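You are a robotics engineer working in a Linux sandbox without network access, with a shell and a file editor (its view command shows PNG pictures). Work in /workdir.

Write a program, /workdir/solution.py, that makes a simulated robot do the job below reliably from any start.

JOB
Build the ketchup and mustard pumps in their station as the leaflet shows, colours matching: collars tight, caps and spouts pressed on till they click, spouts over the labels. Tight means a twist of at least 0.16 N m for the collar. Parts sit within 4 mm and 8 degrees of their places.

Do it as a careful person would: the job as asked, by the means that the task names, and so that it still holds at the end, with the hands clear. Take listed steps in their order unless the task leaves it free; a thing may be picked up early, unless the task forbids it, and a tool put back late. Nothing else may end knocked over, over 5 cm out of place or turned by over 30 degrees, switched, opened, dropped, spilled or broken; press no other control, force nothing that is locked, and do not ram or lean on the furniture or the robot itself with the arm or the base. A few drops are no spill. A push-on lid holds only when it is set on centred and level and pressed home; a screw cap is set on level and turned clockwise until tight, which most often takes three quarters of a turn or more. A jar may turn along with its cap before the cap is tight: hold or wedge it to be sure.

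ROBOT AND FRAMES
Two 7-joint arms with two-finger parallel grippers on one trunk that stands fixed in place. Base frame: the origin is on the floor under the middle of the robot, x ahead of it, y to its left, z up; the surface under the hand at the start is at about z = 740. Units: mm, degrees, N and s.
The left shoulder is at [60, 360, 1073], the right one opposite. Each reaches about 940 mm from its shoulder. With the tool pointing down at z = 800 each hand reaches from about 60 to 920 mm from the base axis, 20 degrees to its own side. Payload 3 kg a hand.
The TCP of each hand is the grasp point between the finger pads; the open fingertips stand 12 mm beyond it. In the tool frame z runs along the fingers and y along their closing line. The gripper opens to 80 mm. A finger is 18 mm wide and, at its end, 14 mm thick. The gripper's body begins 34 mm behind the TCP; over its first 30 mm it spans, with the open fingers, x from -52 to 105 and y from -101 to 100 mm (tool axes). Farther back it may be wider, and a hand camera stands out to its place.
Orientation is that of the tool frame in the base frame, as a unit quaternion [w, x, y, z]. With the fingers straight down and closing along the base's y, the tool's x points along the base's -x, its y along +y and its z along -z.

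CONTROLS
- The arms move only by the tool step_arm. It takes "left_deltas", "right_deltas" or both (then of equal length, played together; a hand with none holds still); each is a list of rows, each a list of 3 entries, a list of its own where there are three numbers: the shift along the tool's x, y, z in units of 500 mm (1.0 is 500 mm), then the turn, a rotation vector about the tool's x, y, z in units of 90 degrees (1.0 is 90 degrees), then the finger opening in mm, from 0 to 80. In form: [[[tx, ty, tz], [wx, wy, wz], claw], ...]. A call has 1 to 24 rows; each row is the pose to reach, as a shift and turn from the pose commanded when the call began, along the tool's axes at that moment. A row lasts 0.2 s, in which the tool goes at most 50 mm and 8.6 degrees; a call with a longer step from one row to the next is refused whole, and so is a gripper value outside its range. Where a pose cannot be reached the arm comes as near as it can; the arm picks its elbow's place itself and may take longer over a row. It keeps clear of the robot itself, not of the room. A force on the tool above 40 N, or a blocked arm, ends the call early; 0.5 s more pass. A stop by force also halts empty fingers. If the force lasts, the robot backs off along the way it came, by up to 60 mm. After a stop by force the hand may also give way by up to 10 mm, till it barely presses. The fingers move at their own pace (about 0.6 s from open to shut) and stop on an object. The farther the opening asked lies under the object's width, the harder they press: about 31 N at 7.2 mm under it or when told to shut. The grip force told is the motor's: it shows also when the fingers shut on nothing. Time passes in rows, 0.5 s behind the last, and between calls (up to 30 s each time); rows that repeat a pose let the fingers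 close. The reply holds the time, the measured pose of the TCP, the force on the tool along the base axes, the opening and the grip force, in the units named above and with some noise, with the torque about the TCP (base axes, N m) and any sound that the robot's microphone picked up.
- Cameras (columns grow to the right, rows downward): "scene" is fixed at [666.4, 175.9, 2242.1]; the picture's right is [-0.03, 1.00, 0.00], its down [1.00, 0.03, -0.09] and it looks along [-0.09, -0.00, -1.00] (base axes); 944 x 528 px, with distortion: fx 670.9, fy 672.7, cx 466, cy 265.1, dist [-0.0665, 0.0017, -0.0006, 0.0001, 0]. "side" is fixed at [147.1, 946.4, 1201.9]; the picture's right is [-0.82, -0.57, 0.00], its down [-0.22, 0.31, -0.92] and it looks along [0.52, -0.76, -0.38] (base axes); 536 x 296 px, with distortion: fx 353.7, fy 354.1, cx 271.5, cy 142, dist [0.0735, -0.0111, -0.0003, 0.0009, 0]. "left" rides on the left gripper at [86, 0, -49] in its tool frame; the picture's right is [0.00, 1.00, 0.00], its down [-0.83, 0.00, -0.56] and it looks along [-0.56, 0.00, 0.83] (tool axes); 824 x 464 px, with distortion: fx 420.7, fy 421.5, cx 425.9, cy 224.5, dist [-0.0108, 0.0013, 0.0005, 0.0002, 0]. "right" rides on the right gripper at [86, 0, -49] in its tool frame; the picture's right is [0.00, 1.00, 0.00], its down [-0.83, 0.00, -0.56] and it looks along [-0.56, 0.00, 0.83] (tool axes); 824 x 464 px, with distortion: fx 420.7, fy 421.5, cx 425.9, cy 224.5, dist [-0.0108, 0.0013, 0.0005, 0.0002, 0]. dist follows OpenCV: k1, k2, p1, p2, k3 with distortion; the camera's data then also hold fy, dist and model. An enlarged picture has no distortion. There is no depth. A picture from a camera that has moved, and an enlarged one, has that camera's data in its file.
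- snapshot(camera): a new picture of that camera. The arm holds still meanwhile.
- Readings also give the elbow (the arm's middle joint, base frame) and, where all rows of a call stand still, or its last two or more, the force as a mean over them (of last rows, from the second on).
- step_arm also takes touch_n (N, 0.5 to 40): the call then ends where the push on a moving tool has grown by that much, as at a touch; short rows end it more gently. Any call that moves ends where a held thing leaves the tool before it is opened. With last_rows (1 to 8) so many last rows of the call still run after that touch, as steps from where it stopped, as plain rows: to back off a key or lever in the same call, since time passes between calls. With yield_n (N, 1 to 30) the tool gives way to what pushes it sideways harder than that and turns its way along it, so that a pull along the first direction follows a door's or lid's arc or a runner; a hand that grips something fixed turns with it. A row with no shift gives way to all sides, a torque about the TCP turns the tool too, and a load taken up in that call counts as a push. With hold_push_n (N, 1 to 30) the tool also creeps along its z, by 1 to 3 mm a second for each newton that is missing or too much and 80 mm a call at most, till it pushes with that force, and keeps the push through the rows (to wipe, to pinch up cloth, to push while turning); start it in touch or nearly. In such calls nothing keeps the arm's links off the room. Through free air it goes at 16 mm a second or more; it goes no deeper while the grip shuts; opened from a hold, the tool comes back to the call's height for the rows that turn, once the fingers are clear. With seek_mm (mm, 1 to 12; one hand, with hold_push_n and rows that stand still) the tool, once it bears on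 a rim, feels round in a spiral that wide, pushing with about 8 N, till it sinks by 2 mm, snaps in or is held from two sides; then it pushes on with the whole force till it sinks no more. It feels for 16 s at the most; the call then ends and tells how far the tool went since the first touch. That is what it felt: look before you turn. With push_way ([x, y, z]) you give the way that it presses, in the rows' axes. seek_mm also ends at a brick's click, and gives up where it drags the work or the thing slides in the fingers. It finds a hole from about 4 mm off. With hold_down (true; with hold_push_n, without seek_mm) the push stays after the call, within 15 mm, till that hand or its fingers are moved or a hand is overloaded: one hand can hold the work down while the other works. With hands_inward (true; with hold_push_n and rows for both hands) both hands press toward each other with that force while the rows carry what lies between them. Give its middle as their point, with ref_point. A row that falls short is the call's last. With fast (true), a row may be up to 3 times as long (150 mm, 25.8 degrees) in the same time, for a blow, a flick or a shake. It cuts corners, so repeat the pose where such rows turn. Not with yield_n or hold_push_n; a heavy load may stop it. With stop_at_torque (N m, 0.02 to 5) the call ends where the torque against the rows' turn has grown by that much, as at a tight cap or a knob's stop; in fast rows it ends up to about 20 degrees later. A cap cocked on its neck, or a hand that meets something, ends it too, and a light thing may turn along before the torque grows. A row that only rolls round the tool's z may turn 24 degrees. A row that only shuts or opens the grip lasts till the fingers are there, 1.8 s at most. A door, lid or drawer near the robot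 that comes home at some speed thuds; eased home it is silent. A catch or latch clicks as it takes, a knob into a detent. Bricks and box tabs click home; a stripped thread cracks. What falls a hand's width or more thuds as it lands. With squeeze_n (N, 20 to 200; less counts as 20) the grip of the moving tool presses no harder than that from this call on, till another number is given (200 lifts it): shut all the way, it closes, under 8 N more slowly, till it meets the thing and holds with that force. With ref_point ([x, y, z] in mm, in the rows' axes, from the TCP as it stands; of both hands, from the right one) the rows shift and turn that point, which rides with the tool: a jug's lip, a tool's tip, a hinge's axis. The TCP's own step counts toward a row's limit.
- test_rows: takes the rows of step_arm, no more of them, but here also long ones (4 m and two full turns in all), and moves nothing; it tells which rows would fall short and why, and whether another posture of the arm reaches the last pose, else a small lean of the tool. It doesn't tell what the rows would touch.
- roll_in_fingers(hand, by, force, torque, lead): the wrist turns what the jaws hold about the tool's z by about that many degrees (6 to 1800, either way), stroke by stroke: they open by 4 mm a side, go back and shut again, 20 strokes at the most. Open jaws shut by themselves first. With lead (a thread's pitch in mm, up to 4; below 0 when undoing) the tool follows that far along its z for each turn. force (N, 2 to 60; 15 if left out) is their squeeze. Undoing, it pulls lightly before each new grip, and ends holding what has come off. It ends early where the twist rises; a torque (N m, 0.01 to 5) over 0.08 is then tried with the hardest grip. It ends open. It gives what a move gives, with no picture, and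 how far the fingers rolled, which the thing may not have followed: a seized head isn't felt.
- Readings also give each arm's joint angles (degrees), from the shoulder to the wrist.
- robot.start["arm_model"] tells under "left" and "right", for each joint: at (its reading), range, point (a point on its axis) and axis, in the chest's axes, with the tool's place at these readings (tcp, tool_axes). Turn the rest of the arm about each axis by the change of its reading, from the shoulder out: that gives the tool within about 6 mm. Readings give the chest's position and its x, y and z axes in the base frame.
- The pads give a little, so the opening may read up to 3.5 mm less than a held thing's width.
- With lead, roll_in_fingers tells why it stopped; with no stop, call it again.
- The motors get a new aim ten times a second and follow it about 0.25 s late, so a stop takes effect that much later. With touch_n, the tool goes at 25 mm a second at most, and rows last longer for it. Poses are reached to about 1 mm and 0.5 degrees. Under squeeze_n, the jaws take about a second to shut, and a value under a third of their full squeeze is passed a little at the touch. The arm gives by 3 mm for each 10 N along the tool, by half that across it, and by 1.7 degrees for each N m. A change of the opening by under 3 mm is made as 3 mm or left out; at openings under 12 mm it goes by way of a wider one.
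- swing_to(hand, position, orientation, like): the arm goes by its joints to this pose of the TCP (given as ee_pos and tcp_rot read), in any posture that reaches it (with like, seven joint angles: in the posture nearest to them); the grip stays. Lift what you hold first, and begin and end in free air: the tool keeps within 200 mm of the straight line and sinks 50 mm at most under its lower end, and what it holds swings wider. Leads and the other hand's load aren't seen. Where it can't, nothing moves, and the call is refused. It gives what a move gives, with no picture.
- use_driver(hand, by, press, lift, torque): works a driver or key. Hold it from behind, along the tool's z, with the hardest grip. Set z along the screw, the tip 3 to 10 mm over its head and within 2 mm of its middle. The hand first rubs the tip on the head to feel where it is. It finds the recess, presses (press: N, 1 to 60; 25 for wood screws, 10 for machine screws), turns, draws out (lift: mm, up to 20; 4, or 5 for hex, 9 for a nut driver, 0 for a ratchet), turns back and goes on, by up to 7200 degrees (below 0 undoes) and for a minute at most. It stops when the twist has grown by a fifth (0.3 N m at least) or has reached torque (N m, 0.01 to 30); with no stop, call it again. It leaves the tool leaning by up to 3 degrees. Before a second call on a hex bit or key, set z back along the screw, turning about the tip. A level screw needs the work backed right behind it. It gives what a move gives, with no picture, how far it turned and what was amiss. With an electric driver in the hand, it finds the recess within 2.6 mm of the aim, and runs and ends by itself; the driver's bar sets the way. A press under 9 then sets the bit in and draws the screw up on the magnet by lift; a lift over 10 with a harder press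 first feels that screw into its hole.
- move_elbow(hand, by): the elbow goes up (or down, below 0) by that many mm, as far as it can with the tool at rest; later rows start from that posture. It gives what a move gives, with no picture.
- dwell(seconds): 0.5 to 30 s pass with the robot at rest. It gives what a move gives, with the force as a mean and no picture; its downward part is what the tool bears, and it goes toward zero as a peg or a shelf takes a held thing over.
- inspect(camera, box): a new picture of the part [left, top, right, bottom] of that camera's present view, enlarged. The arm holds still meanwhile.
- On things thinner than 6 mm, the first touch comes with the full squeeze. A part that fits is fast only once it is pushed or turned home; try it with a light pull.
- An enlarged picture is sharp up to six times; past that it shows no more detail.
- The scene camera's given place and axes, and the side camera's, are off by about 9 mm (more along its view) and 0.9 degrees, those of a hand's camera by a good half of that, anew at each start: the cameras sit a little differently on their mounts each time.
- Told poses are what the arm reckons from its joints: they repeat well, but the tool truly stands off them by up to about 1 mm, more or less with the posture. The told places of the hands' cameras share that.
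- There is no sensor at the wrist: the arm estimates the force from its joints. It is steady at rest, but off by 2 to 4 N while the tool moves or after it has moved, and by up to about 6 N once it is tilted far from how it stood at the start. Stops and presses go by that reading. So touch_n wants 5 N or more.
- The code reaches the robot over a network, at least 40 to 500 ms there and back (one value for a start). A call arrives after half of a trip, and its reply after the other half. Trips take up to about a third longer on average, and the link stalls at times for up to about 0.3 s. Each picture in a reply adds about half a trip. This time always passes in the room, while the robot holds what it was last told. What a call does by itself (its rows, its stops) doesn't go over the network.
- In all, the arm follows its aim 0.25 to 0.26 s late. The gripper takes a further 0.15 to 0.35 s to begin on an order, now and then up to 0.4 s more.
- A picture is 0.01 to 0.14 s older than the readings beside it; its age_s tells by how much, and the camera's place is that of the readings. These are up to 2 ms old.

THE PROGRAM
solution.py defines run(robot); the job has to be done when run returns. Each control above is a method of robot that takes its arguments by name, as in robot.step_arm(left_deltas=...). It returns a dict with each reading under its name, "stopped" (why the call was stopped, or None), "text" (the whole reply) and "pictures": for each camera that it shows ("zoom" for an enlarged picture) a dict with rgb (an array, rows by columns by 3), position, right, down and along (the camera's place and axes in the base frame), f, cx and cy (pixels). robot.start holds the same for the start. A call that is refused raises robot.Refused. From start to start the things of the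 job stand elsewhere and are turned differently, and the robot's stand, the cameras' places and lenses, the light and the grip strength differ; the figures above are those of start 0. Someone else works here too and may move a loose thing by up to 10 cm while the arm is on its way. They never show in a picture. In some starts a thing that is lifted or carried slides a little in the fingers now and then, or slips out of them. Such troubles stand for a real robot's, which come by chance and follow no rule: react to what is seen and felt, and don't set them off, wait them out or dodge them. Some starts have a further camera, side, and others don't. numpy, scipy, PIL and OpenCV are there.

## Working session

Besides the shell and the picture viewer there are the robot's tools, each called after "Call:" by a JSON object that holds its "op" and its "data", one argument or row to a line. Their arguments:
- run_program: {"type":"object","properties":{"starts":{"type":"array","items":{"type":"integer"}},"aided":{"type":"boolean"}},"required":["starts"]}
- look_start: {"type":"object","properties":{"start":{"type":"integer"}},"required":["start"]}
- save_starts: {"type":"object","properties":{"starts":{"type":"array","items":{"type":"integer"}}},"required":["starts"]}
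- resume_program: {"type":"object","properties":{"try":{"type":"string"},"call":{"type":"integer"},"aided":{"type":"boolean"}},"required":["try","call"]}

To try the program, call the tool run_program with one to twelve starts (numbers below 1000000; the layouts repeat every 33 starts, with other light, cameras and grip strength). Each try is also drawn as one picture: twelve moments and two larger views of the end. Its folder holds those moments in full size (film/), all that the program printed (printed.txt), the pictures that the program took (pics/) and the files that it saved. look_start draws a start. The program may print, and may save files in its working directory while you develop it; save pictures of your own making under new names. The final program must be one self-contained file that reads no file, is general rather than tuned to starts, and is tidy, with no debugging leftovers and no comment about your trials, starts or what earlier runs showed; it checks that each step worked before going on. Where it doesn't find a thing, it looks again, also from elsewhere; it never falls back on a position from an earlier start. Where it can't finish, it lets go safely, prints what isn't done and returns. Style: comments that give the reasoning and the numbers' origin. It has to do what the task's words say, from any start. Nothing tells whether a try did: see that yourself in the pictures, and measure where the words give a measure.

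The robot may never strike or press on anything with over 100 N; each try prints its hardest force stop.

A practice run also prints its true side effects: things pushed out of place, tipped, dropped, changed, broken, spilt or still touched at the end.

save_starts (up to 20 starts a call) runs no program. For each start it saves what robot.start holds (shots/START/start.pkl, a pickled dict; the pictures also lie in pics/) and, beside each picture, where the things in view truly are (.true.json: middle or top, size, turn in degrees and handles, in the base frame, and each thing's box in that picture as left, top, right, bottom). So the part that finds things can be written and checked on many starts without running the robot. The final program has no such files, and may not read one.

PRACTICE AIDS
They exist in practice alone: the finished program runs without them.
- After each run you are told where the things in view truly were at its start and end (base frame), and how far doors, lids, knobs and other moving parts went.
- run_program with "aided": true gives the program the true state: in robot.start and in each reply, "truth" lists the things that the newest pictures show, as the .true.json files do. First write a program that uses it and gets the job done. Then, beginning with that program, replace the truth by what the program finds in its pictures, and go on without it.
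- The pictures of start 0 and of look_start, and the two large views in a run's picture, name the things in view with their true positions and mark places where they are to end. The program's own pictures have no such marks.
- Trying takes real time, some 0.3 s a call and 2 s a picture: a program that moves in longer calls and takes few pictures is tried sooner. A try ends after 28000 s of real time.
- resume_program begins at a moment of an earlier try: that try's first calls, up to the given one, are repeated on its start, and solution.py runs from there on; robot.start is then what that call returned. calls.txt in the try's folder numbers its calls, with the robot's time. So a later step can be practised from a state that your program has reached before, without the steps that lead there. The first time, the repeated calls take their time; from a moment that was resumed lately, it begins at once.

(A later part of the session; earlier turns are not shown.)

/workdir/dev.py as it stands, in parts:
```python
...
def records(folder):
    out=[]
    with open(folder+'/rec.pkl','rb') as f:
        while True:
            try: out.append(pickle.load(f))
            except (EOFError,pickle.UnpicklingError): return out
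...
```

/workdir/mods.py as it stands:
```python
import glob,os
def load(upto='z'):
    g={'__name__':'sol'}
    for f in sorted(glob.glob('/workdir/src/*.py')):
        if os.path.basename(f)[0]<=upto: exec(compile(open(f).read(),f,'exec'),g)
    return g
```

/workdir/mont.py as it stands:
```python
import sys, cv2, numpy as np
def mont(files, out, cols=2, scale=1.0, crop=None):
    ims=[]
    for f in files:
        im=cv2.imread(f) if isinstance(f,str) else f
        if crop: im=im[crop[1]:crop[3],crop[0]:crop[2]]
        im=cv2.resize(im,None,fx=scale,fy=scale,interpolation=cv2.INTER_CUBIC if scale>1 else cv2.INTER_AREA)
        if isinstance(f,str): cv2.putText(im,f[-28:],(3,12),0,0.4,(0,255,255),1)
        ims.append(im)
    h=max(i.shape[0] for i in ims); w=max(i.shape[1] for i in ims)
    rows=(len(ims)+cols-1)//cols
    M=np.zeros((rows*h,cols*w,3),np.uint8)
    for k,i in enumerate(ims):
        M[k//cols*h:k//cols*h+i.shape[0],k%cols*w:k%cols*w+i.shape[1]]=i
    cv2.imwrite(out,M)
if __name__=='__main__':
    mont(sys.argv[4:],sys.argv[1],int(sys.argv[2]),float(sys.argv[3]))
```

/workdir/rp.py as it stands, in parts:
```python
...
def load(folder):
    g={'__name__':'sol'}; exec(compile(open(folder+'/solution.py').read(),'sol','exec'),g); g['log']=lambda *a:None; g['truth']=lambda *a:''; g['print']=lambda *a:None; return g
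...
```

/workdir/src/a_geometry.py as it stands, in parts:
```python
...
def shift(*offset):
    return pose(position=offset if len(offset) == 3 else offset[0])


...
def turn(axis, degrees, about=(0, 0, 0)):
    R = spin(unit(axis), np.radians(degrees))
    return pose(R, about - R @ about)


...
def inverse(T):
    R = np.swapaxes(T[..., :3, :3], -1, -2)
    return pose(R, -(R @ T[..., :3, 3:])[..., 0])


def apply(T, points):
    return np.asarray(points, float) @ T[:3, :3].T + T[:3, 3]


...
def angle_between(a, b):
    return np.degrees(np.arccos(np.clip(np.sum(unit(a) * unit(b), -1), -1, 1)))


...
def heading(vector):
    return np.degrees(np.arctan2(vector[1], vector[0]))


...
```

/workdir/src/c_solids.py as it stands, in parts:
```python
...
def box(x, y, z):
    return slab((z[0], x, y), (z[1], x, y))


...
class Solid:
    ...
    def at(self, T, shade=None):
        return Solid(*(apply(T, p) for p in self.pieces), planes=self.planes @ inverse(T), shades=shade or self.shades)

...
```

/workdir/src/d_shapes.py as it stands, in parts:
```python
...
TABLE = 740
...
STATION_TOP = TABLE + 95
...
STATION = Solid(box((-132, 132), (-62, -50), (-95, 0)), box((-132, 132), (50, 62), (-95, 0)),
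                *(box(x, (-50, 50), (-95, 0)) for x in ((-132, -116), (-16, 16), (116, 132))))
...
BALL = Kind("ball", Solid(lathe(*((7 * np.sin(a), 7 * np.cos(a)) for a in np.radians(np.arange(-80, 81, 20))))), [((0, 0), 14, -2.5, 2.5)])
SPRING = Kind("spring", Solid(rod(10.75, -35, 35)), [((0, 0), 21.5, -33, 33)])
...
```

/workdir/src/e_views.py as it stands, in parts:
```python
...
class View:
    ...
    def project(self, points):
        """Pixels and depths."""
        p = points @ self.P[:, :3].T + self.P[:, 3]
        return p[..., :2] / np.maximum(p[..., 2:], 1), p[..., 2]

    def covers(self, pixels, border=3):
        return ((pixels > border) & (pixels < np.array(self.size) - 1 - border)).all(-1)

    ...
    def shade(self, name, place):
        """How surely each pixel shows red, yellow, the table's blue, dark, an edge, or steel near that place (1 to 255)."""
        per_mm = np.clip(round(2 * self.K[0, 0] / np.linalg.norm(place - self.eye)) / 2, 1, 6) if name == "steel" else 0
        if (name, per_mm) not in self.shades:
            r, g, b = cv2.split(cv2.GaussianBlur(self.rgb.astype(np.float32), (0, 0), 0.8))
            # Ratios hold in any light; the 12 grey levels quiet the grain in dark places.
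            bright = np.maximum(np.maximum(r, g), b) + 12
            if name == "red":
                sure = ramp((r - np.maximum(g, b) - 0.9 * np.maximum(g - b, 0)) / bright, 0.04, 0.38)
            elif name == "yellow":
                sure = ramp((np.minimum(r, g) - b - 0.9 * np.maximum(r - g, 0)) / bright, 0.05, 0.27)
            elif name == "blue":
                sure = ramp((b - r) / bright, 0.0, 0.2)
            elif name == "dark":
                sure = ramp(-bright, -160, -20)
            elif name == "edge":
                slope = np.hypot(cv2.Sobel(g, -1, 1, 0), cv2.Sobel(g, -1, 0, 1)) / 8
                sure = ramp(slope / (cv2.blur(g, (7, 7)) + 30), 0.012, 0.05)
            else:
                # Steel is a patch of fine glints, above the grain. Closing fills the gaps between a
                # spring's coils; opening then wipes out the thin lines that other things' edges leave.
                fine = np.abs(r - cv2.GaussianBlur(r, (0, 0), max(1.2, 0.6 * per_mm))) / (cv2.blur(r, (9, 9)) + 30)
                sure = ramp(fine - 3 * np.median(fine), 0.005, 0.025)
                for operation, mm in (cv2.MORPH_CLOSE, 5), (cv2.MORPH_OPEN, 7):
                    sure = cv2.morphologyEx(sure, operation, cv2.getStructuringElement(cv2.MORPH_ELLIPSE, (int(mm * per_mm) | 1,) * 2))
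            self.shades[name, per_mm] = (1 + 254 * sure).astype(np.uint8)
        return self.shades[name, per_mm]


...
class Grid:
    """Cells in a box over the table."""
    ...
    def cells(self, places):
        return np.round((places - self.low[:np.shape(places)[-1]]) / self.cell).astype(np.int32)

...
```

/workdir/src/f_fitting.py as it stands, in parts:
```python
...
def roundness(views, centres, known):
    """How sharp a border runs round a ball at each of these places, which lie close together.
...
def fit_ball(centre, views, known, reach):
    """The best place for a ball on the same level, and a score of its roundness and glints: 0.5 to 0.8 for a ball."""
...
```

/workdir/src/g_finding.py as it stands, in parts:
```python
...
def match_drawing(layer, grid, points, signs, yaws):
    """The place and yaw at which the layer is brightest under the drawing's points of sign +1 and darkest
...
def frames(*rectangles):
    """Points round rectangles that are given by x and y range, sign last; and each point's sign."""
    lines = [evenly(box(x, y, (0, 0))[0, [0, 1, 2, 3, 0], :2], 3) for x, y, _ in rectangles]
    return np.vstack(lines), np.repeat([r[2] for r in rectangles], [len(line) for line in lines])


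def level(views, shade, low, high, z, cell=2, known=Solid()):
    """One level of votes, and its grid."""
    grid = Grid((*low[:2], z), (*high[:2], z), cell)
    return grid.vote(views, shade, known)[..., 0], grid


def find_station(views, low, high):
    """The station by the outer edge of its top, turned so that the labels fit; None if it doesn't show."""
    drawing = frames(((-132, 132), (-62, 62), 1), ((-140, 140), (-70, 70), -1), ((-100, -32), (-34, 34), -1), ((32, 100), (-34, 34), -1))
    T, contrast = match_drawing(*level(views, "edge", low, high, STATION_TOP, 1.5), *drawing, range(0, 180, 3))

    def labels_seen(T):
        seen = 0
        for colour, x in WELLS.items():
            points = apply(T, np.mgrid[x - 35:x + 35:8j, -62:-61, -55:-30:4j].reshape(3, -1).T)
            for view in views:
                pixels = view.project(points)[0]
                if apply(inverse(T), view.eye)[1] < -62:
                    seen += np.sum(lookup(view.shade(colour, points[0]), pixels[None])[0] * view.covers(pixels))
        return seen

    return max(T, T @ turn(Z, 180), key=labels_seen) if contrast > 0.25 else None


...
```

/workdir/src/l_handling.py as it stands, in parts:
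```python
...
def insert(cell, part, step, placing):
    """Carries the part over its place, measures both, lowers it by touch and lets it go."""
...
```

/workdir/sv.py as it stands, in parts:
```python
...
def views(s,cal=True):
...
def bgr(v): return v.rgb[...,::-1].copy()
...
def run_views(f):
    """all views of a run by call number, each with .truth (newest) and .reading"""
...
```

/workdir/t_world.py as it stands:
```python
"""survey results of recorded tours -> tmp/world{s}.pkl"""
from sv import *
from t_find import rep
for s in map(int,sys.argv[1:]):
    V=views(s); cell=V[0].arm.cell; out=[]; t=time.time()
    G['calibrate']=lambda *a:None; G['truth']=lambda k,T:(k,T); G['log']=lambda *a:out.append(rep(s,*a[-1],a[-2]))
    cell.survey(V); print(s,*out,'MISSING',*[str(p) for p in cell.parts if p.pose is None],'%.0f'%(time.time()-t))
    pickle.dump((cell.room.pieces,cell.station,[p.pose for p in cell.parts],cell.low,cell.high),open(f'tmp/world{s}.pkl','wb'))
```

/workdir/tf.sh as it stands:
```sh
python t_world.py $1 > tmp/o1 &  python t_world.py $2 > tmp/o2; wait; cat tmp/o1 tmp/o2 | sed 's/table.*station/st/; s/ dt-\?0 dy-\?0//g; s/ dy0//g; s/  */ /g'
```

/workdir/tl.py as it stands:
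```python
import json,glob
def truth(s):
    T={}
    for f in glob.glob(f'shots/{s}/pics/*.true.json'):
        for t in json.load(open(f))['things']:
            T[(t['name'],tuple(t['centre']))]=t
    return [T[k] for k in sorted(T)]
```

```bash
cd /workdir && cat > tmp/st.py <<'E'
import sys; sys.path.insert(0,'.')
from sv import *
for s in [0,1,2,3,4,5,6,7,8,9,10,11,12,13,14,16,17,22,23]:
    room,st,P,lo,hi=pickle.load(open(f'tmp/world{s}.pkl','rb'))
    t=[t for t in tl.truth(s) if 'station' in t['name']]
    print(s, None if st is None else (st[:3,3].round(1), round(heading(st[:3,0]),1)), t[0]['centre'] if t else None, t[0].get('yaw') if t else None)
E
python tmp/st.py; python - <<'E'
import sys; sys.path.insert(0,'/workdir')
import os; os.chdir('/workdir')
import tl
for t in tl.truth(0): print({k:v for k,v in t.items() if k!='box'})
E
```

```text
0 (array([736.6, 133.6, 835. ]), np.float64(97.3)) [737.0, 134.0, 787.0] 97.0
1 (array([697.2,  55.3, 835. ]), np.float64(96.5)) [697.0, 55.0, 787.0] 96.0
2 (array([741.3, 133.4, 835. ]), np.float64(150.7)) [742.0, 133.0, 787.0] 151.0
3 (array([656.5, 103.4, 835. ]), np.float64(-89.1)) [656.0, 104.0, 787.0] -89.0
4 (array([626.8,  -5.4, 835. ]), np.float64(-87.8)) [626.0, -5.0, 787.0] -88.0
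5 None [626.0, -9.0, 787.0] 176.0
6 (array([618.8, 771.9, 835. ]), np.float64(-0.2)) [668.0, 136.0, 787.0] -91.0
7 (array([701.4,  19. , 835. ]), np.float64(-93.2)) [701.0, 20.0, 787.0] -93.0
8 (array([645. , 178.2, 835. ]), np.float64(153.2)) [645.0, 178.0, 787.0] 153.0
9 (array([663.8, 111.7, 835. ]), np.float64(-92.4)) [664.0, 112.0, 787.0] -93.0
10 (array([643.8,  64.9, 835. ]), np.float64(-178.7)) [644.0, 65.0, 787.0] -179.0
11 (array([653.2,  59.2, 835. ]), np.float64(-12.8)) [653.0, 59.0, 787.0] -13.0
12 (array([704.1, -10.4, 835. ]), np.float64(-86.2)) [703.0, -10.0, 787.0] -86.0
13 (array([727.6, 102.4, 835. ]), np.float64(-82.1)) [728.0, 102.0, 787.0] -82.0
14 (array([624. , 734.9, 835. ]), np.float64(0.0)) [705.0, 176.0, 787.0] 173.0
16 (array([641.9,  -2.2, 835. ]), np.float64(-80.4)) [643.0, -3.0, 787.0] -80.0
17 (array([658.5, 159.2, 835. ]), np.float64(-79.1)) [658.0, 159.0, 787.0] -79.0
22 (array([712.9,  14.9, 835. ]), np.float64(-89.8)) [712.0, 14.0, 787.0] -90.0
23 (array([740.9, -62.8, 835. ]), np.float64(168.6)) [742.0, -64.0, 787.0] 169.0
{'name': 'collar', 'centre': [458.0, 468.0, 749.0], 'size': [42.0, 42.0, 18.0], 'yaw': -54.0, 'tilt': 0, 'foot_top_z': [740.0, 758.0]}
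{'name': 'collar', 'centre': [463.0, -73.0, 749.0], 'size': [42.0, 42.0, 18.0], 'yaw': 79.0, 'tilt': 0, 'foot_top_z': [740.0, 758.0]}
{'name': 'plunger', 'centre': [493.0, 214.0, 777.0], 'size': [24.0, 24.0, 75.0], 'yaw': 24.0, 'tilt': 0, 'foot_top_z': [740.0, 815.0]}
{'name': 'plunger', 'centre': [558.0, 292.0, 777.0], 'size': [24.0, 24.0, 75.0], 'yaw': -62.0, 'tilt': 0, 'foot_top_z': [740.0, 815.0]}
{'name': 'plunger cap', 'centre': [490.0, 544.0, 755.0], 'size': [36.0, 36.0, 22.0], 'yaw': -1.0, 'tilt': 15, 'foot_top_z': [740.0, 771.0]}
{'name': 'plunger cap', 'centre': [823.0, -101.0, 751.0], 'size': [36.0, 36.0, 22.0], 'yaw': 60.0, 'tilt': 0, 'foot_top_z': [740.0, 762.0]}
{'name': 'pump body', 'centre': [720.0, -195.0, 807.0], 'size': [112.0, 112.0, 103.0], 'yaw': -90.0, 'tilt': 0, 'foot_top_z': [756.0, 859.0]}
{'name': 'pump body', 'centre': [720.0, 495.0, 807.0], 'size': [112.0, 112.0, 103.0], 'yaw': -90.0, 'tilt': 0, 'foot_top_z': [756.0, 859.0]}
{'name': 'sauce station', 'centre': [737.0, 134.0, 787.0], 'size': [264.0, 124.0, 95.0], 'yaw': 97.0, 'tilt': 0, 'foot_top_z': [740.0, 835.0]}
{'name': 'spout', 'centre': [559.0, 495.0, 760.0], 'size': [30.0, 81.0, 51.0], 'yaw': -74.0, 'tilt': 111, 'foot_top_z': [736.0, 783.0]}
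{'name': 'spring', 'centre': [705.0, -292.0, 775.0], 'size': [22.0, 21.0, 70.0], 'yaw': -152.0, 'tilt': 0, 'foot_top_z': [740.0, 810.0]}
{'name': 'spring', 'centre': [820.0, 312.0, 775.0], 'size': [22.0, 21.0, 70.0], 'yaw': 97.0, 'tilt': 0, 'foot_top_z': [740.0, 810.0]}
{'name': 'valve ball', 'centre': [491.0, -133.0, 747.0], 'size': [14.0, 14.0, 14.0], 'yaw': -25.0, 'tilt': 0, 'foot_top_z': [740.0, 754.0]}
{'name': 'valve ball', 'centre': [593.0, 219.0, 747.0], 'size': [14.0, 14.0, 14.0], 'yaw': -143.0, 'tilt': 0, 'foot_top_z': [740.0, 754.0]}
{'name': 'valve ball', 'centre': [622.0, 297.0, 747.0], 'size': [14.0, 14.0, 14.0], 'yaw': 29.0, 'tilt': 0, 'foot_top_z': [740.0, 754.0]}
{'name': 'valve ball', 'centre': [684.0, -33.0, 755.0], 'size': [14.0, 14.0, 14.0], 'yaw': 113.0, 'tilt': 76, 'foot_top_z': [746.0, 764.0]}
```

```bash
cd /workdir && cat > tmp/st2.py <<'E'
import sys; sys.path.insert(0,'.')
from sv import *
ims=[]
for s in map(int,sys.argv[1:]):
    V=views(s); room,st,P,lo,hi=pickle.load(open(f'tmp/world{s}.pkl','rb'))
    print(s,lo,hi)
    e,g=level(V,'edge',lo,hi,STATION_TOP,1.5); b,_=level(V,'blue',lo,hi,STATION_TOP,1.5); b2,_=level(V,'blue',lo,hi,TABLE,1.5)
    ims.append(cv2.resize((np.hstack([e,b2])*255).astype(np.uint8),(1500,330)))
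cv2.imwrite('tmp/m.png',np.vstack(ims))
E
python tmp/st2.py 5 6 14
```

```text
5 [ 444. -694.] [965. 604.]
6 [ 444. -506.] [965. 840.]
14 [ 492. -556.] [965. 798.]
```

View /workdir/tmp/m.png

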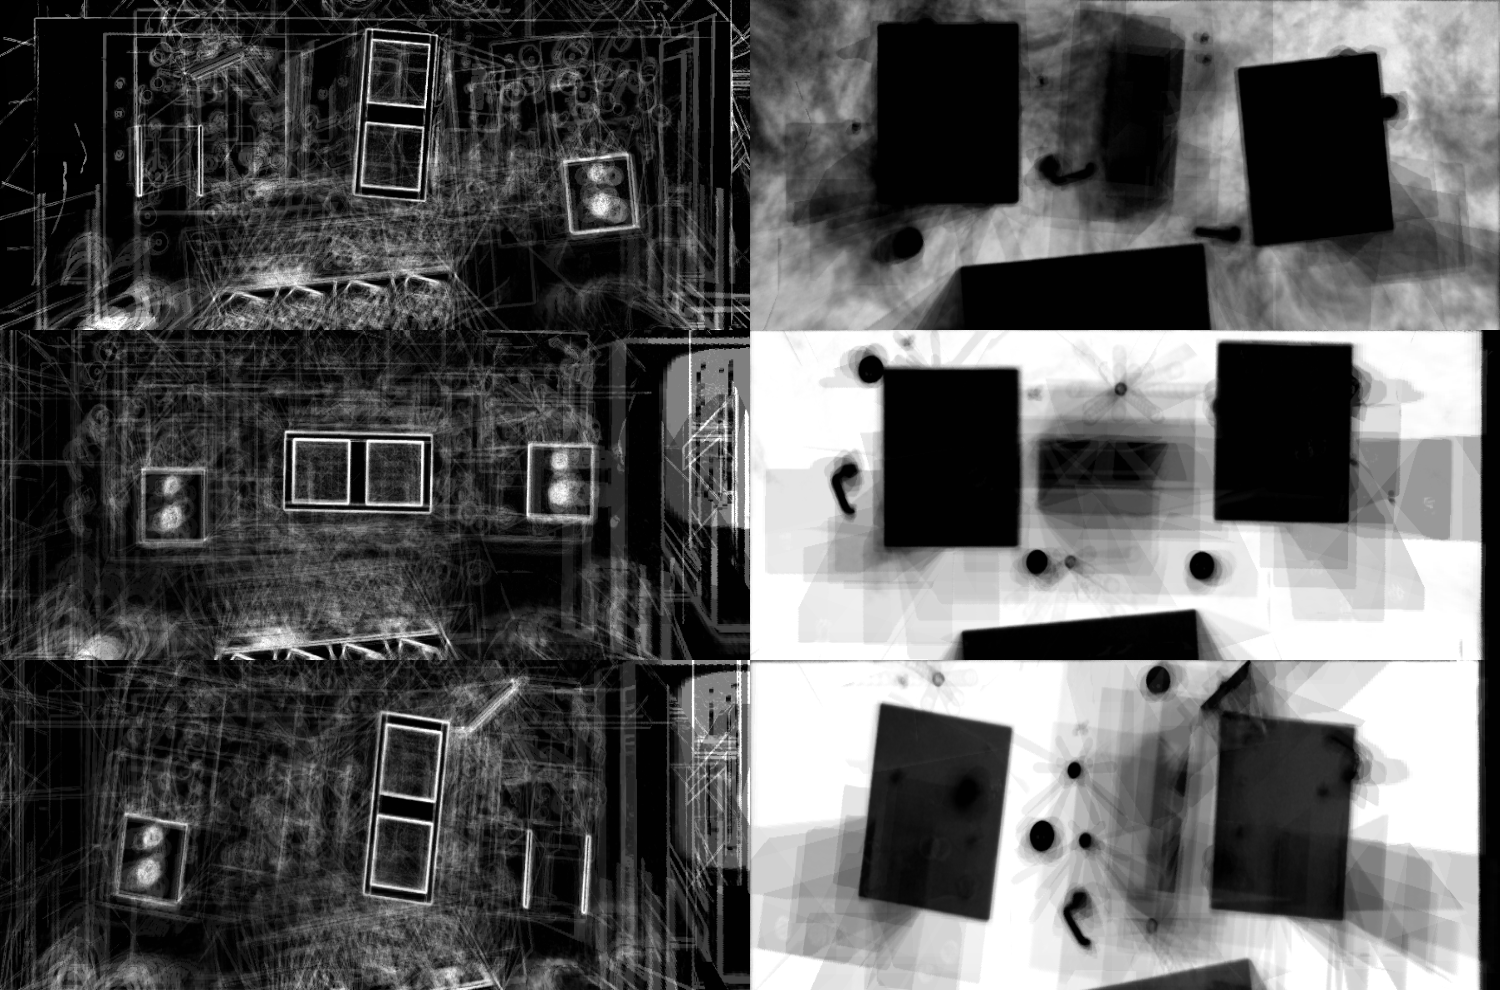

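```bash
cd /workdir && cat > tmp/st3.py <<'E'
import sys; sys.path.insert(0,'.')
from sv import *
import os
def layers(s):
    f=f'tmp/lay{s}.pkl'
    if not os.path.exists(f):
        V=views(s); room,st,P,lo,hi=pickle.load(open(f'tmp/world{s}.pkl','rb'))
        e,g=level(V,'edge',lo,hi,STATION_TOP,1.5); pickle.dump((e,lo,hi),open(f,'wb'))
    e,lo,hi=pickle.load(open(f,'rb')); return e,Grid((*lo,STATION_TOP),(*hi,STATION_TOP),1.5)
def ridge(e):
    return e-cv2.morphologyEx(e,cv2.MORPH_OPEN,np.ones((5,5)))
outer=[((-132,132),(-62,62),1),((-140,140),(-70,70),-1),((-4,4),(-50,50),-1)]
inner=[((x-50,x+50),(-50,50),1) for x in (-66,66)]+[((x-40,x+40),(-40,40),-1) for x in (-66,66)]
for s in [0,1,2,3,4,5,6,7,8,9,10,11,12,13,14,16,17,22,23]:
    e,g=layers(s); t=[t for t in tl.truth(s) if 'station' in t['name']][0]; out=[]
    for D in outer,outer+inner:
        r=ridge(e)
        T,c=match_drawing(r,g,*frames(*D),range(0,180,3)); err=np.linalg.norm(T[:2,3]-t['centre'][:2])
        r2=r.copy(); cc=g.cells(np.array(t['centre'][:2])); cv2.fillConvexPoly(r2,g.cells(apply(shift(t['centre'])@turn(Z,t['yaw']),box((-140,140),(-70,70),(0,0))[0])[:,:2])[:,::-1].copy(),0)
        c2=match_drawing(r2,g,*frames(*D),range(0,180,3))[1]
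        out.append(f'{c:.2f} err {err:.1f} rival {c2:.2f}')
    print(s,*out,sep=' | ',flush=True)
E
time python tmp/st3.py
```

```text
0 | 0.51 err 0.6 rival 0.11 | 0.53 err 0.6 rival 0.10
1 | 0.59 err 0.3 rival 0.16 | 0.61 err 0.2 rival 0.08
2 | 0.50 err 0.8 rival 0.18 | 0.55 err 0.6 rival 0.11
3 | 0.57 err 0.8 rival 0.11 | 0.58 err 0.9 rival 0.10
4 | 0.61 err 0.8 rival 0.12 | 0.61 err 0.7 rival 0.07
5 | 0.51 err 0.8 rival 0.20 | 0.58 err 0.9 rival 0.13
6 | 0.55 err 0.5 rival 0.14 | 0.55 err 0.5 rival 0.08
7 | 0.55 err 1.1 rival 0.17 | 0.59 err 1.1 rival 0.07
8 | 0.65 err 0.2 rival 0.16 | 0.67 err 0.2 rival 0.06
9 | 0.57 err 0.3 rival 0.13 | 0.59 err 0.4 rival 0.09
10 | 0.61 err 0.2 rival 0.18 | 0.63 err 0.2 rival 0.09
11 | 0.46 err 0.2 rival 0.09 | 0.52 err 0.3 rival 0.06
12 | 0.56 err 1.1 rival 0.11 | 0.56 err 1.0 rival 0.08
13 | 0.47 err 0.5 rival 0.11 | 0.47 err 0.6 rival 0.04
14 | 0.45 err 1.1 rival 0.09 | 0.47 err 1.1 rival 0.07
16 | 0.53 err 1.3 rival 0.07 | 0.52 err 1.3 rival 0.05
17 | 0.56 err 0.5 rival 0.15 | 0.53 err 0.5 rival 0.09
22 | 0.58 err 1.2 rival 0.12 | 0.58 err 1.0 rival 0.09
23 | 0.44 err 1.6 rival 0.08 | 0.46 err 1.5 rival 0.06
real	1m19.054s
user	1m18.572s
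sys	0m0.608s
```

```bash
cd /workdir && python - <<'E'
import re
p='src/g_finding.py'; t=open(p).read()
old=t[t.index('    drawing = frames(((-132, 132), (-62, 62), 1), ((-140'):t.index('    def labels_seen')]
new='''    edges, grid = level(views, "edge", low, high, STATION_TOP, 1.5)
    # An edge at this very height leaves a thin line; all else leaves broad smears, which the top-hat filter drops.
    lines = cv2.morphologyEx(edges, cv2.MORPH_TOPHAT, np.ones((5, 5)))
    drawing = frames(((-132, 132), (-62, 62), 1), ((-140, 140), (-70, 70), -1), ((-4, 4), (-50, 50), -1))
    T, contrast = match_drawing(lines, grid, *drawing, range(0, 180, 3))

'''
t=t.replace(old,new).replace('if contrast > 0.25 else None','if contrast > 0.28 else None'); open(p,'w').write(t)
E
cat > tmp/lab.py <<'E'
import sys; sys.path.insert(0,'.')
from sv import *
ims=[]
for s in 6,10,3:
    V=views(s); room,st,P,lo,hi=pickle.load(open(f'tmp/world{s}.pkl','rb')); st=find_station(V,lo,hi); print(st[:3,3],heading(st[:3,0]))
    vs=[v for v in V if apply(inverse(st),v.eye)[1]<-150 and v.covers(v.project(apply(st,[0,-62,-45]))[0],60)]
    vs.sort(key=lambda v:angle_between(v.eye-apply(st,[0,-62,-45]),-st[:3,1]))
    for v in vs[:2]:
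        H=v.P@st@np.array([[.5,0,-150],[0,0,-62],[0,-.5,10],[0,0,1]])
        im=cv2.warpPerspective(bgr(v),H,(600,230),flags=cv2.INTER_LINEAR|cv2.WARP_INVERSE_MAP)
        for x in -66,66: cv2.rectangle(im,(2*(x-52+150),2*22),(2*(x+52+150),2*85),(0,255,0),1)
        ims.append(im)
cv2.imwrite('tmp/m.png',np.vstack([np.hstack(ims[i:i+2]) for i in range(0,len(ims)-1,2)]))
E
python tmp/lab.py
```

```text
[668.4 136.4 835. ] -91.12528141586405
[643.8  64.9 835. ] -178.6987762176122
[656.5 103.3 835. ] -89.07764736598419
```

View /workdir/tmp/m.png

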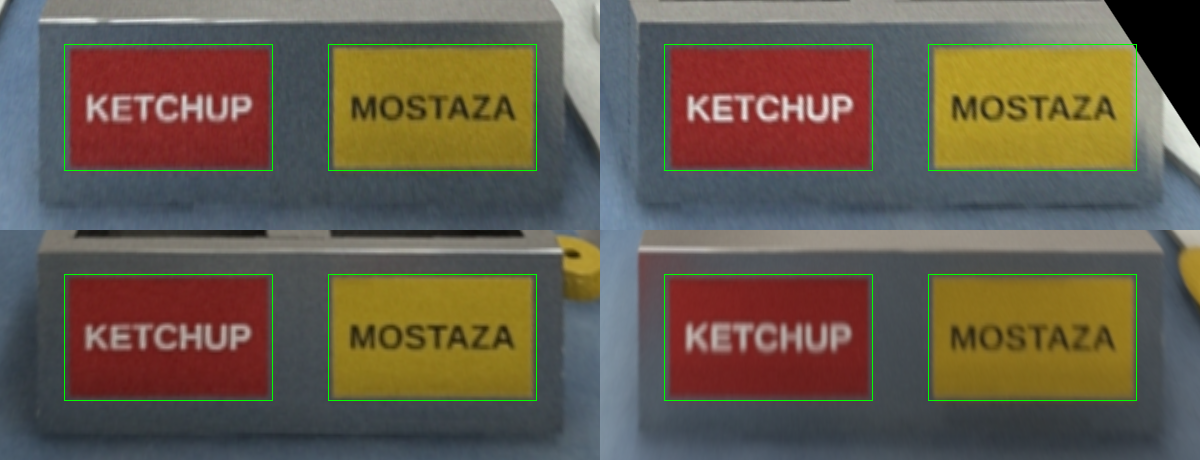

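```bash
cd /workdir && (bash tf.sh "5 6" "14" > tmp/tf.out 2>&1 &) ; ls runs/026_start10 runs/026_start10/pics | head -30; ls runs/026_start10/pics | wc -l; tail -3 runs/026_start10/log.txt | cut -c1-200; python - <<'E'
import dev,collections
rec=dev.records('runs/026_start10'); T=collections.Counter(); N=collections.Counter(); t=0
for n,k,r in rec[1:]:
    if isinstance(r,str): continue
    N[n]+=1
    if 'time' in r: T[n]+=r['time']-t; t=r['time']
print(N,T)
for n,k,r in rec[1:]:
    if n=='step_arm': print(r['text']); print(r.keys()); break
for n,k,r in rec[1:]:
    if n=='snapshot': print(r['text']); print(r.keys()); break
E
sed -n '84,104p' runs/026_start10/calls.txt | cut -c1-200
```

```text
runs/026_start10:
cal.pkl
calls.txt
film
film.png
log.txt
pics
printed.txt
rec.pkl
solution.py

runs/026_start10/pics:
000_left.json
000_left.png
000_right.json
000_right.png
000_scene.json
000_scene.png
000_side.json
000_side.png
003_left.json
003_left.png
007_left.json
007_left.png
010_left.json
010_left.png
014_left.json
014_left.png
018_left.json
018_left.png
302
[777 1314s] left swing_to [ 340.4  400.4 1120.8] F [ 2.5 -0.4  1.1] M [ 5. 40. 13.] gap 22.5 
[777 1314s] PRINT Not done: red pump's outlet ball, yellow pump's outlet ball, red pump's spout, yellow pump's spout
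[777 1314s] real 2552 s, cpu 97 s, rss 264 MB
Counter({'step_arm': 365, 'dwell': 147, 'snapshot': 147, 'swing_to': 116}) Counter({'step_arm': 746.7000000000002, 'swing_to': 405.19999999999993, 'dwell': 161.8999999999999})
time: 128.2
left_ee_pos: [783.3, 475.9, 986.1]
left_tcp_rot: [0.0, -0.043, 0.999, -0.003]
left_force: [0.9, -0.6, 1.2]
left_ft_torque: [0.13, 0.09, -0.14]
left_finger_gap: 39.9
left_finger_force: 0.1
left_joint angles: [-8.1, 38.1, -1.5, 75.5, 1.3, 66.4, -4.9]
left_elbow: [317.2, 398.9, 1271.0]
right_ee_pos: [659.8, -125.2, 1130.3]
right_tcp_rot: [0.001, 0.966, -0.001, 0.258]
right_force: [-1.3, -1.0, 1.4]
right_ft_torque: [0.03, -0.1, 0.01]
right_finger_gap: 80.1
right_finger_force: 0.0
right_joint angles: [14.9, 2.4, 8.0, 116.2, -20.3, 35.2, -143.2]
right_elbow: [149.1, -325.1, 1385.0]
left joints allow a turn about the tool's z of: [220.0, -130.0]
chest position: [-0.1, -0.1, 1073.0]
chest axes: [[1.0, 0.0, 0.0002], [0.0, 1.0, 0.0002], [-0.0002, -0.0002, 1.0]]
dict_keys(['stopped', 'text', 'time', 'left_ee_pos', 'left_tcp_rot', 'left_force', 'left_ft_torque', 'left_finger_gap', 'left_finger_force', 'left_joint angles', 'left_elbow', 'right_ee_pos', 'right_tcp_rot', 'right_force', 'right_ft_torque', 'right_finger_gap', 'right_finger_force', 'right_joint angles', 'right_elbow', "left joints allow a turn about the tool's z of", 'chest position', 'chest axes', 'truth'])
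taken
dict_keys(['stopped', 'text', 'taken', 'truth', 'pictures'])
84 130.6 s step_arm
85 131.7 s dwell
86 131.8 s snapshot
87 132.7 s step_arm
88 134.6 s step_arm
89 136.0 s step_arm
90 137.9 s step_arm
91 142.0 s swing_to
92 144.2 s swing_to
93 145.3 s dwell
94 145.4 s snapshot
95 146.9 s step_arm
96 151.1 s step_arm
97 152.8 s step_arm
98 153.8 s step_arm
99 154.9 s dwell
100 155.0 s snapshot
101 156.6 s step_arm
102 157.8 s dwell
103 157.8 s snapshot
104 162.5 s swing_to
```

```bash
cd /workdir && grep -nE "^\[(40[6-9]|41[0-9]|48[0-9]|49[0-4]) " runs/026_start10/log.txt | cut -c1-220; grep -nE "^\[(61[3-9]|62[01]) " runs/026_start10/log.txt | cut -c1-260
```

```text
420:[406 600s] pump red [709.5  65.6 839.6] 0.89 moved [ 0.6  0.3 -0.4] 0.1 ERR [0.5 0.7 0.1] tilt 0/0 yaw -179/-179.0
421:[407 602s] right step_arm [731.5  14.3 910.1] F [-1.   1.1  2.3] M [-12. -17.  10.] gap 49.2 
422:[408 603s] right dwell [731.1  14.4 909.9] F [-1.2  0.7  2.4] M [-35. -29.   2.] gap 49.2 
423:[409 603s] pump red [709.4  65.5 839.5] 0.94 moved [-0.1 -0.1 -0.2] 0.1 ERR [ 0.4  0.6 -0. ] tilt 0/0 yaw -179/-179.0
424:[410 606s] right step_arm [710.3  47.2 870.2] F [ 0.7 -1.4  0. ] M [27.  8. -2.] gap 49.2 
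425:[411 608s] right step_arm [710.6  47.4 870.5] F [ 0.8 -1.   0.3] M [ 7. 10. 11.] gap 40.2 
426:[412 613s] right step_arm [708.4  47.5 870.1] F [-2.3  0.6  0.8] M [ 12.  -6. -12.] gap 40.2 
427:[412 613s] turned 60 60 0
428:[413 615s] right step_arm [708.4  47.6 870.1] F [-0.9  0.2 -0.3] M [  3. -26.  -9.] gap 49.2 
429:[414 618s] right step_arm [710.8  46.7 870.5] F [ 1.2 -0.2  0.6] M [-1. 10. 22.] gap 49.2 
430:[415 619s] right step_arm [710.8  46.8 870. ] F [ 0.5 -0.2  0.5] M [-21.   1.  27.] gap 40.5 
431:[416 625s] right step_arm [709.1  47.3 869.3] F [-2.  -0.3  1.7] M [  5.  12. -14.] gap 40.2 
432:[416 625s] turned 60 120 0
433:[417 626s] right step_arm [709.1  47.3 869.4] F [-1.8 -0.4  2. ] M [-13. -16. -16.] gap 49.2 
434:[418 629s] right step_arm [710.8  46.9 870.6] F [ 0.8 -0.6  0.6] M [-6.  7. -9.] gap 49.2 
435:[419 631s] right step_arm [710.5  47.4 870.3] F [ 0.1 -0.8  0.6] M [9. 3. 0.] gap 40.2 
511:[480 810s] right step_arm [708.7  47.5 861.5] F [-2.4  1.1  1.4] M [ 4.  6. 14.] gap 39.9 
512:[480 810s] turned 60 1077 0
513:[481 812s] right step_arm [709.6  47.  861.6] F [ 0.1 -0.4  1.2] M [ 8.  5. -5.] gap 48.9 
514:[482 814s] right step_arm [710.4  47.3 861. ] F [-0.7  0.7  1.3] M [-12. -16. -23.] gap 48.9 
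515:[483 816s] right step_arm [710.1  47.5 861.5] F [-1.4  0.4  1.1] M [-10. -15. -12.] gap 39.9 
516:[484 817s] right step_arm [710.4  48.1 861.5] F [-0.3  1.1  1.3] M [13.  0. 18.] gap 39.9 stopped in row 3 (right hand): the torque grew by the amount asked; the commanded pose is now the measured one
517:[484 817s] turned 5 1082 1
518:[485 819s] right step_arm [710.4  48.1 861.5] F [-0.4  1.1  0.9] M [15. -2. 14.] gap 48.9 
519:[486 820s] right step_arm [710.5  47.6 861.7] F [-0.6  1.4  0.1] M [-11.  -3.  19.] gap 48.9 
520:[487 822s] right step_arm [710.3  47.6 861.7] F [0.  1.3 0.6] M [-33.   1.   0.] gap 40.2 
521:[488 823s] right step_arm [710.   48.7 861.7] F [ 0.5 -0.6  1.2] M [ 7. -9.  1.] gap 39.9 stopped in row 5 (right hand): the torque grew by the amount asked; the commanded pose is now the measured one
522:[488 823s] turned 5 1087 2
523:[489 824s] right step_arm [710.1  48.7 861.6] F [ 1.3  0.6 -0.2] M [ 3. -6.  2.] gap 48.9 
524:[490 825s] right step_arm [710.3  47.6 861.4] F [1. 1. 0.] M [-15.   8.   1.] gap 48.9 
525:[491 826s] right step_arm [729.8  14.5 900.3] F [-0.3  0.9  0.2] M [-2. -6.  1.] gap 48.9 
526:[492 827s] right dwell [730.2  14.3 900.8] F [-0.5  0.6  0.2] M [-9. -9. 13.] gap 48.9 
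527:[494 829s] right step_arm [ 648.3  -14.6 1038.1] F [-0.8  0.3  0.4] M [  8. -12.  -1.] gap 48.9 
528:[494 829s] SCREWED ERR [ 0.8 -1.5 -0.5] tilt 0/0
529:[494 829s] PICK yellow collar left cost 1.3 lean 15 rel 15 [-1.7 -1.  22.7] 0.8
667:[613 1084s] left step_arm [709.3  49.9 925.1] F [2.5 0.6 0.7] M [ 5. 23.  6.] gap 34.5 
668:[614 1086s] left step_arm [709.5  49.1 909.1] F [-0.1  0.5  1.5] M [ -5. -17.  -6.] gap 34.5 stopped in row 1 (left hand): the force on the tool changed by as much as was asked; the commanded pose now lies on the row's line, as far along as the tool got
669:[615 1087s] left step_arm [709.2  48.9 908.9] F [1.4 1.6 7.6] M [-1. -3. -3.] gap 34.5 
670:[615 1087s] excess 1.0
671:[616 1089s] left step_arm [710.8  48.8 907.5] F [-4.1  5.5 29.5] M [12.  1. -4.] gap 34.5  heard: snap
672:[616 1089s] excess after press -0.4
673:[617 1092s] left step_arm [711.4  48.3 907.7] F [-0.5  0.1  0.3] M [-4. -7.  9.] gap 42.6 
674:[618 1093s] left step_arm [708.1  48.9 944.1] F [ 1.1  0.  -2. ] M [ -3.   6. -18.] gap 42.6 
675:[618 1093s] PRINT red pump's cap: the left arm fell short
676:[619 1094s] left step_arm [708.2  48.7 944.4] F [ 0.6  0.3 -1.9] M [ -8.   2. -14.] gap 42.6 
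677:[620 1095s] left step_arm [708.1  47.9 983.9] F [ 1.8 -0.8 -0.3] M [8. 6. 0.] gap 42.6 
678:[621 1096s] left step_arm [ 690.4   56.7 1039.6] F [ 1.7 -1.1 -0.1] M [15. 17. -7.] gap 42.6 
679:[621 1096s] PICK yellow cap right cost 0.5 lean 18 rel 0 [ 0.  0. 13.] 0.8
```

```bash
cd /workdir && python - <<'E'
import dev,numpy as np
np.set_printoptions(precision=2,suppress=True)
rec=dev.records('runs/026_start10')
for i in [269,270,271,272,615,616,617,618,643,644,645]:
    n,k,r=rec[i]; side='left' if 'left_deltas' in k else 'right'
    rows=k.get(side+'_deltas',[])
    print(i,n,{a:b for a,b in k.items() if 'deltas' not in a},len(rows),[ (np.round(np.array(x[0])*500,1).tolist(),x[2]) for x in rows[-2:]],r['time'],r[side+'_ee_pos'],r[side+'_force'],[l for l in r['text'].splitlines() if not l.startswith(('left','right','chest','time'))])
E
cat tmp/tf.out
```

```text
269 step_arm {'touch_n': 8} 1 [([7.7, -0.3, 29.8], 0.0)] 401.6 [709.3, 50.8, 924.1] [0.0, 0.5, 2.4] ["stopped in row 1 (right hand): the force on the tool changed by as much as was asked; the commanded pose now lies on the row's line, as far along as the tool got"]
270 step_arm {'hold_push_n': 10, 'push_way': [0.2598545051024167, -0.002241722921479682, 0.965645189720422], 'seek_mm': 4} 10 [([0.0, 0.0, 0.0], 0.0), ([0.0, 0.0, 0.0], 0.0)] 418.4 [705.1, 50.3, 871.0] [0.0, 1.7, 0.7] ['the right tool went since the first touch: [-4.1, -0.7, -52.9]', 'stopped in row 10 (right hand): it sank and bears again, or is held from two sides; the commanded pose is now the measured one']
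271 step_arm {} 2 [([0.0, 0.0, 0.0], 28.5), ([0.0, 0.0, 0.0], 28.5)] 419.8 [705.1, 50.3, 870.9] [0.0, 1.8, 0.2] []
272 step_arm {} 2 [([0.0, -0.0, -27.5], 28.5), ([0.0, -0.0, -55.0], 28.5)] 420.8 [690.9, 50.1, 923.2] [0.1, 0.6, -0.5] []
615 step_arm {'touch_n': 8} 1 [([0.5, -0.1, 4.2], 0.0)] 1086.6 [708.6, 48.3, 908.6] [1.4, 1.6, 7.6] []
616 step_arm {'hold_push_n': 30, 'push_way': [0.0025327154712937562, -0.005984446748861175, 0.9999788856585393]} 10 [([0.0, 0.0, 0.0], 0.0), ([0.0, 0.0, 0.0], 0.0)] 1089.2 [710.2, 48.2, 907.2] [-4.1, 5.5, 29.5] ['heard: snap']
617 step_arm {} 2 [([0.0, 0.0, 0.0], 43.0), ([0.0, 0.0, 0.0], 43.0)] 1091.6 [710.8, 47.7, 907.4] [-0.5, 0.1, 0.3] []
618 step_arm {} 2 [([-0.0, -0.0, -27.5], 43.0), ([-0.0, -0.0, -55.0], 43.0)] 1092.6 [707.5, 48.3, 943.8] [1.1, 0.0, -2.0] []
643 step_arm {'hold_push_n': 30, 'push_way': [-0.031963997687279616, -0.0020669929975848317, 0.9994868837117719]} 10 [([0.0, 0.0, 0.0], 0.0), ([0.0, 0.0, 0.0], 0.0)] 1127.3 [578.3, 47.6, 907.4] [-5.0, -2.3, 31.1] ['heard: snap']
644 step_arm {} 2 [([0.0, 0.0, 0.0], 43.0), ([0.0, 0.0, 0.0], 43.0)] 1129.7 [578.6, 47.7, 907.7] [-0.6, 0.1, -0.1] []
645 step_arm {} 2 [([-0.0, 0.0, -27.5], 43.0), ([-0.0, 0.0, -55.0], 43.0)] 1130.8 [577.4, 45.6, 945.0] [-0.3, 1.3, 0.1] []
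```

```bash
cd /workdir && cat tmp/tf.out | cut -c1-900; grep -hE "PLACED steel ball|refused|no way" runs/026_start*/log.txt | cut -c1-160; cat > tmp/near.py <<'E'
import sys; sys.path.insert(0,'.')
from sv import *
import re
KN={'ball':BALL,'spring':SPRING}
for s in 6,10,11:
    f=f'runs/026_start{s}'; V=run_views(f); room,st,P,lo,hi=pickle.load(open(f'tmp/world{s}.pkl','rb')); known=Solid(*room)+STATION.at(st)
    for l in open(f+'/log.txt'):
        m=re.match(r'\[(\d+) .*measured steel ball \[(.*?)\]',l)
        if m:
            v=V[int(m[1])]; c=np.array(m[2].split(),float); tr=[np.array(t['centre'],float) for t in v.truth if t['name']=='valve ball']
            t=min(tr,key=lambda t:np.linalg.norm(t-c)) if tr else c*0
            if np.linalg.norm(t-c)>8: continue
            T,sc=fit_ball(t+[1,-1,0],[v],known,5); r=roundness([v],T[None,:3,3],known)[0]
            off=[fit_ball(t+d,[v],known,5) for d in ([20,0,0],[-20,0,0],[0,14,0],[0,-14,0])]
            print(s,m[1],'dist %.0f'%np.linalg.norm(v.eye-t),'score %.2f round %.2f'%(sc,r),T[:3,3]-t,'| off',[ (round(x[1],2),round(roundness([v],x[0][None,:3,3],known)[0],2)) for x in off])
E
python tmp/near.py | sed 's/np.float64//g; s/np.float32//g'
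```

```text
5 bo91 bo82 co95 ca94 sp87 pl80 ca84 co89 ?0.86 pl86 sp61 sp56 ba70 ba69 ba68 ba65 MISSING 34
6 bo93 bo93 co93 ca96 sp81 pl84 ca93 co92 pl93 ?0.85 sp68 sp52 ba74 ba70 ba57 ba55 MISSING 41
14 bo75 bo97 co88 ca92 sp84 pl91 ca97 co97 ?0.87 pl86 sp55 sp53 ba70 ba68 ba66 ba63 MISSING 51
[169 256s] PLACED steel ball heard: thud ERR [ 0.4 -0.9  0.1] tilt 0/71
[230 338s] PLACED steel ball heard: thud ERR [ 0.3 -1.4  0.2] tilt 0/130
refused swing_to it found no way there; nothing moved
refused swing_to it found no way there; nothing moved
[181 262s] PLACED steel ball heard: thud ERR [0.4 2.  0. ] tilt 0/106
[207 293s] PLACED steel ball heard: thud ERR [ 0.7  2.  -0.6] tilt 0/138
[175 265s] PLACED steel ball heard: thud ERR [ 1.3 -0.1 -0.6] tilt 0/129
6 132 dist 201 score 0.52 round 0.54 [ 0.9 -3.5  0. ] | off [((0.0), (0.17)), ((0.0), (0.17)), ((0.0), (0.12)), ((0.0), (0.21))]
6 135 dist 138 score 0.50 round 0.50 [ 0.5 -3.5  0. ] | off [((0.0), (0.18)), ((0.0), (0.15)), ((0.05), (0.13)), ((0.0), (0.24))]
6 143 dist 200 score 0.51 round 0.52 [ 0.3 -0.3  0. ] | off [((0.0), (0.03)), ((0.0), (0.04)), ((0.28), (0.16)), ((0.0), (0.22))]
6 146 dist 135 score 0.58 round 0.67 [ 0.6 -1.   0. ] | off [((0.0), (0.05)), ((0.0), (0.04)), ((0.29), (0.17)), ((0.0), (0.29))]
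6 153 dist 201 score 0.53 round 0.57 [ 0.4 -1.4  0. ] | off [((0.0), (0.03)), ((0.0), (0.04)), ((0.28), (0.15)), ((0.0), (0.27))]
6 156 dist 135 score 0.58 round 0.66 [ 0.4 -1.2  0. ] | off [((0.0), (0.04)), ((0.0), (0.03)), ((0.28), (0.16)), ((0.0), (0.27))]
6 179 dist 210 score 0.54 round 0.58 [0.3 0.1 0. ] | off [((0.0), (0.06)), ((0.0), (0.1)), ((0.0), (0.14)), ((0.0), (0.21))]
6 204 dist 207 score 0.54 round 0.58 [-0.  -0.2  0. ] | off [((0.0), (0.04)), ((0.05), (0.11)), ((0.0), (0.13)), ((0.0), (0.15))]
6 229 dist 206 score 0.51 round 0.52 [ 0.6 -0.2  0. ] | off [((0.0), (0.05)), ((0.0), (0.1)), ((0.0), (0.1)), ((0.0), (0.14))]
10 132 dist 208 score 0.55 round 0.60 [-0.7  0.4  0. ] | off [((0.03), (0.03)), ((0.0), (0.07)), ((0.0), (0.13)), ((0.0), (0.13))]
10 139 dist 208 score 0.54 round 0.58 [-0.2  0.4  0. ] | off [((0.02), (0.03)), ((0.0), (0.07)), ((0.0), (0.12)), ((0.0), (0.12))]
10 146 dist 193 score 0.47 round 0.44 [1.2 0.5 0. ] | off [((0.0), (0.06)), ((0.0), (0.03)), ((0.0), (0.08)), ((0.0), (0.15))]
10 149 dist 128 score 0.47 round 0.44 [1.  0.4 0. ] | off [((0.0), (0.05)), ((0.0), (0.14)), ((0.0), (0.12)), ((0.0), (0.14))]
10 198 dist 202 score 0.60 round 0.72 [ 0.5 -0.6  0. ] | off [((0.0), (0.05)), ((0.0), (0.05)), ((0.0), (0.21)), ((0.35), (0.24))]
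10 201 dist 137 score 0.59 round 0.70 [0.8 0.5 0. ] | off [((0.08), (0.1)), ((0.0), (0.1)), ((0.39), (0.31)), ((0.47), (0.43))]
10 208 dist 204 score 0.59 round 0.69 [ 0.4 -1.1  0. ] | off [((0.03), (0.06)), ((0.0), (0.04)), ((0.0), (0.21)), ((0.34), (0.23))]
10 211 dist 138 score 0.59 round 0.69 [0.3 0.8 0. ] | off [((0.0), (0.1)), ((0.0), (0.11)), ((0.37), (0.27)), ((0.48), (0.46))]
10 653 dist 207 score 0.55 round 0.61 [-0.6 -0.2  0. ] | off [((0.0), (0.03)), ((0.0), (0.06)), ((0.0), (0.15)), ((0.0), (0.11))]
10 678 dist 208 score 0.53 round 0.57 [-0.2  0.4  0. ] | off [((0.03), (0.03)), ((0.0), (0.06)), ((0.0), (0.15)), ((0.0), (0.13))]
10 710 dist 208 score 0.52 round 0.55 [-0.6  0.4  0. ] | off [((0.0), (0.03)), ((0.0), (0.06)), ((0.0), (0.15)), ((0.0), (0.12))]
10 748 dist 207 score 0.54 round 0.59 [-0.7  0.1  0. ] | off [((0.04), (0.04)), ((0.0), (0.07)), ((0.0), (0.14)), ((0.0), (0.16))]
11 141 dist 202 score 0.54 round 0.58 [2.4 1.4 0. ] | off [((0.0), (0.07)), ((0.0), (0.03)), ((0.0), (0.11)), ((0.0), (0.13))]
11 148 dist 214 score 0.57 round 0.66 [-0.5  0.   0. ] | off [((0.0), (0.01)), ((0.0), (0.14)), ((0.0), (0.13)), ((0.0), (0.13))]
11 151 dist 149 score 0.60 round 0.72 [-0.9 -0.3  0. ] | off [((0.0), (0.05)), ((0.0), (0.13)), ((0.0), (0.13)), ((0.0), (0.16))]
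11 158 dist 214 score 0.58 round 0.66 [-0.5 -0.4  0. ] | off [((0.0), (0.02)), ((0.0), (0.13)), ((0.0), (0.1)), ((0.0), (0.17))]
11 161 dist 149 score 0.60 round 0.72 [-1.  -0.2  0. ] | off [((0.0), (0.03)), ((0.0), (0.14)), ((0.0), (0.14)), ((0.0), (0.17))]
11 185 dist 214 score 0.50 round 0.51 [0.4 0.1 0. ] | off [((0.0), (0.17)), ((0.0), (0.03)), ((0.0), (0.1)), ((0.0), (0.19))]
11 188 dist 148 score 0.64 round 0.81 [0.3 0.  0. ] | off [((0.0), (0.2)), ((0.0), (0.12)), ((0.0), (0.13)), ((0.0), (0.15))]
```

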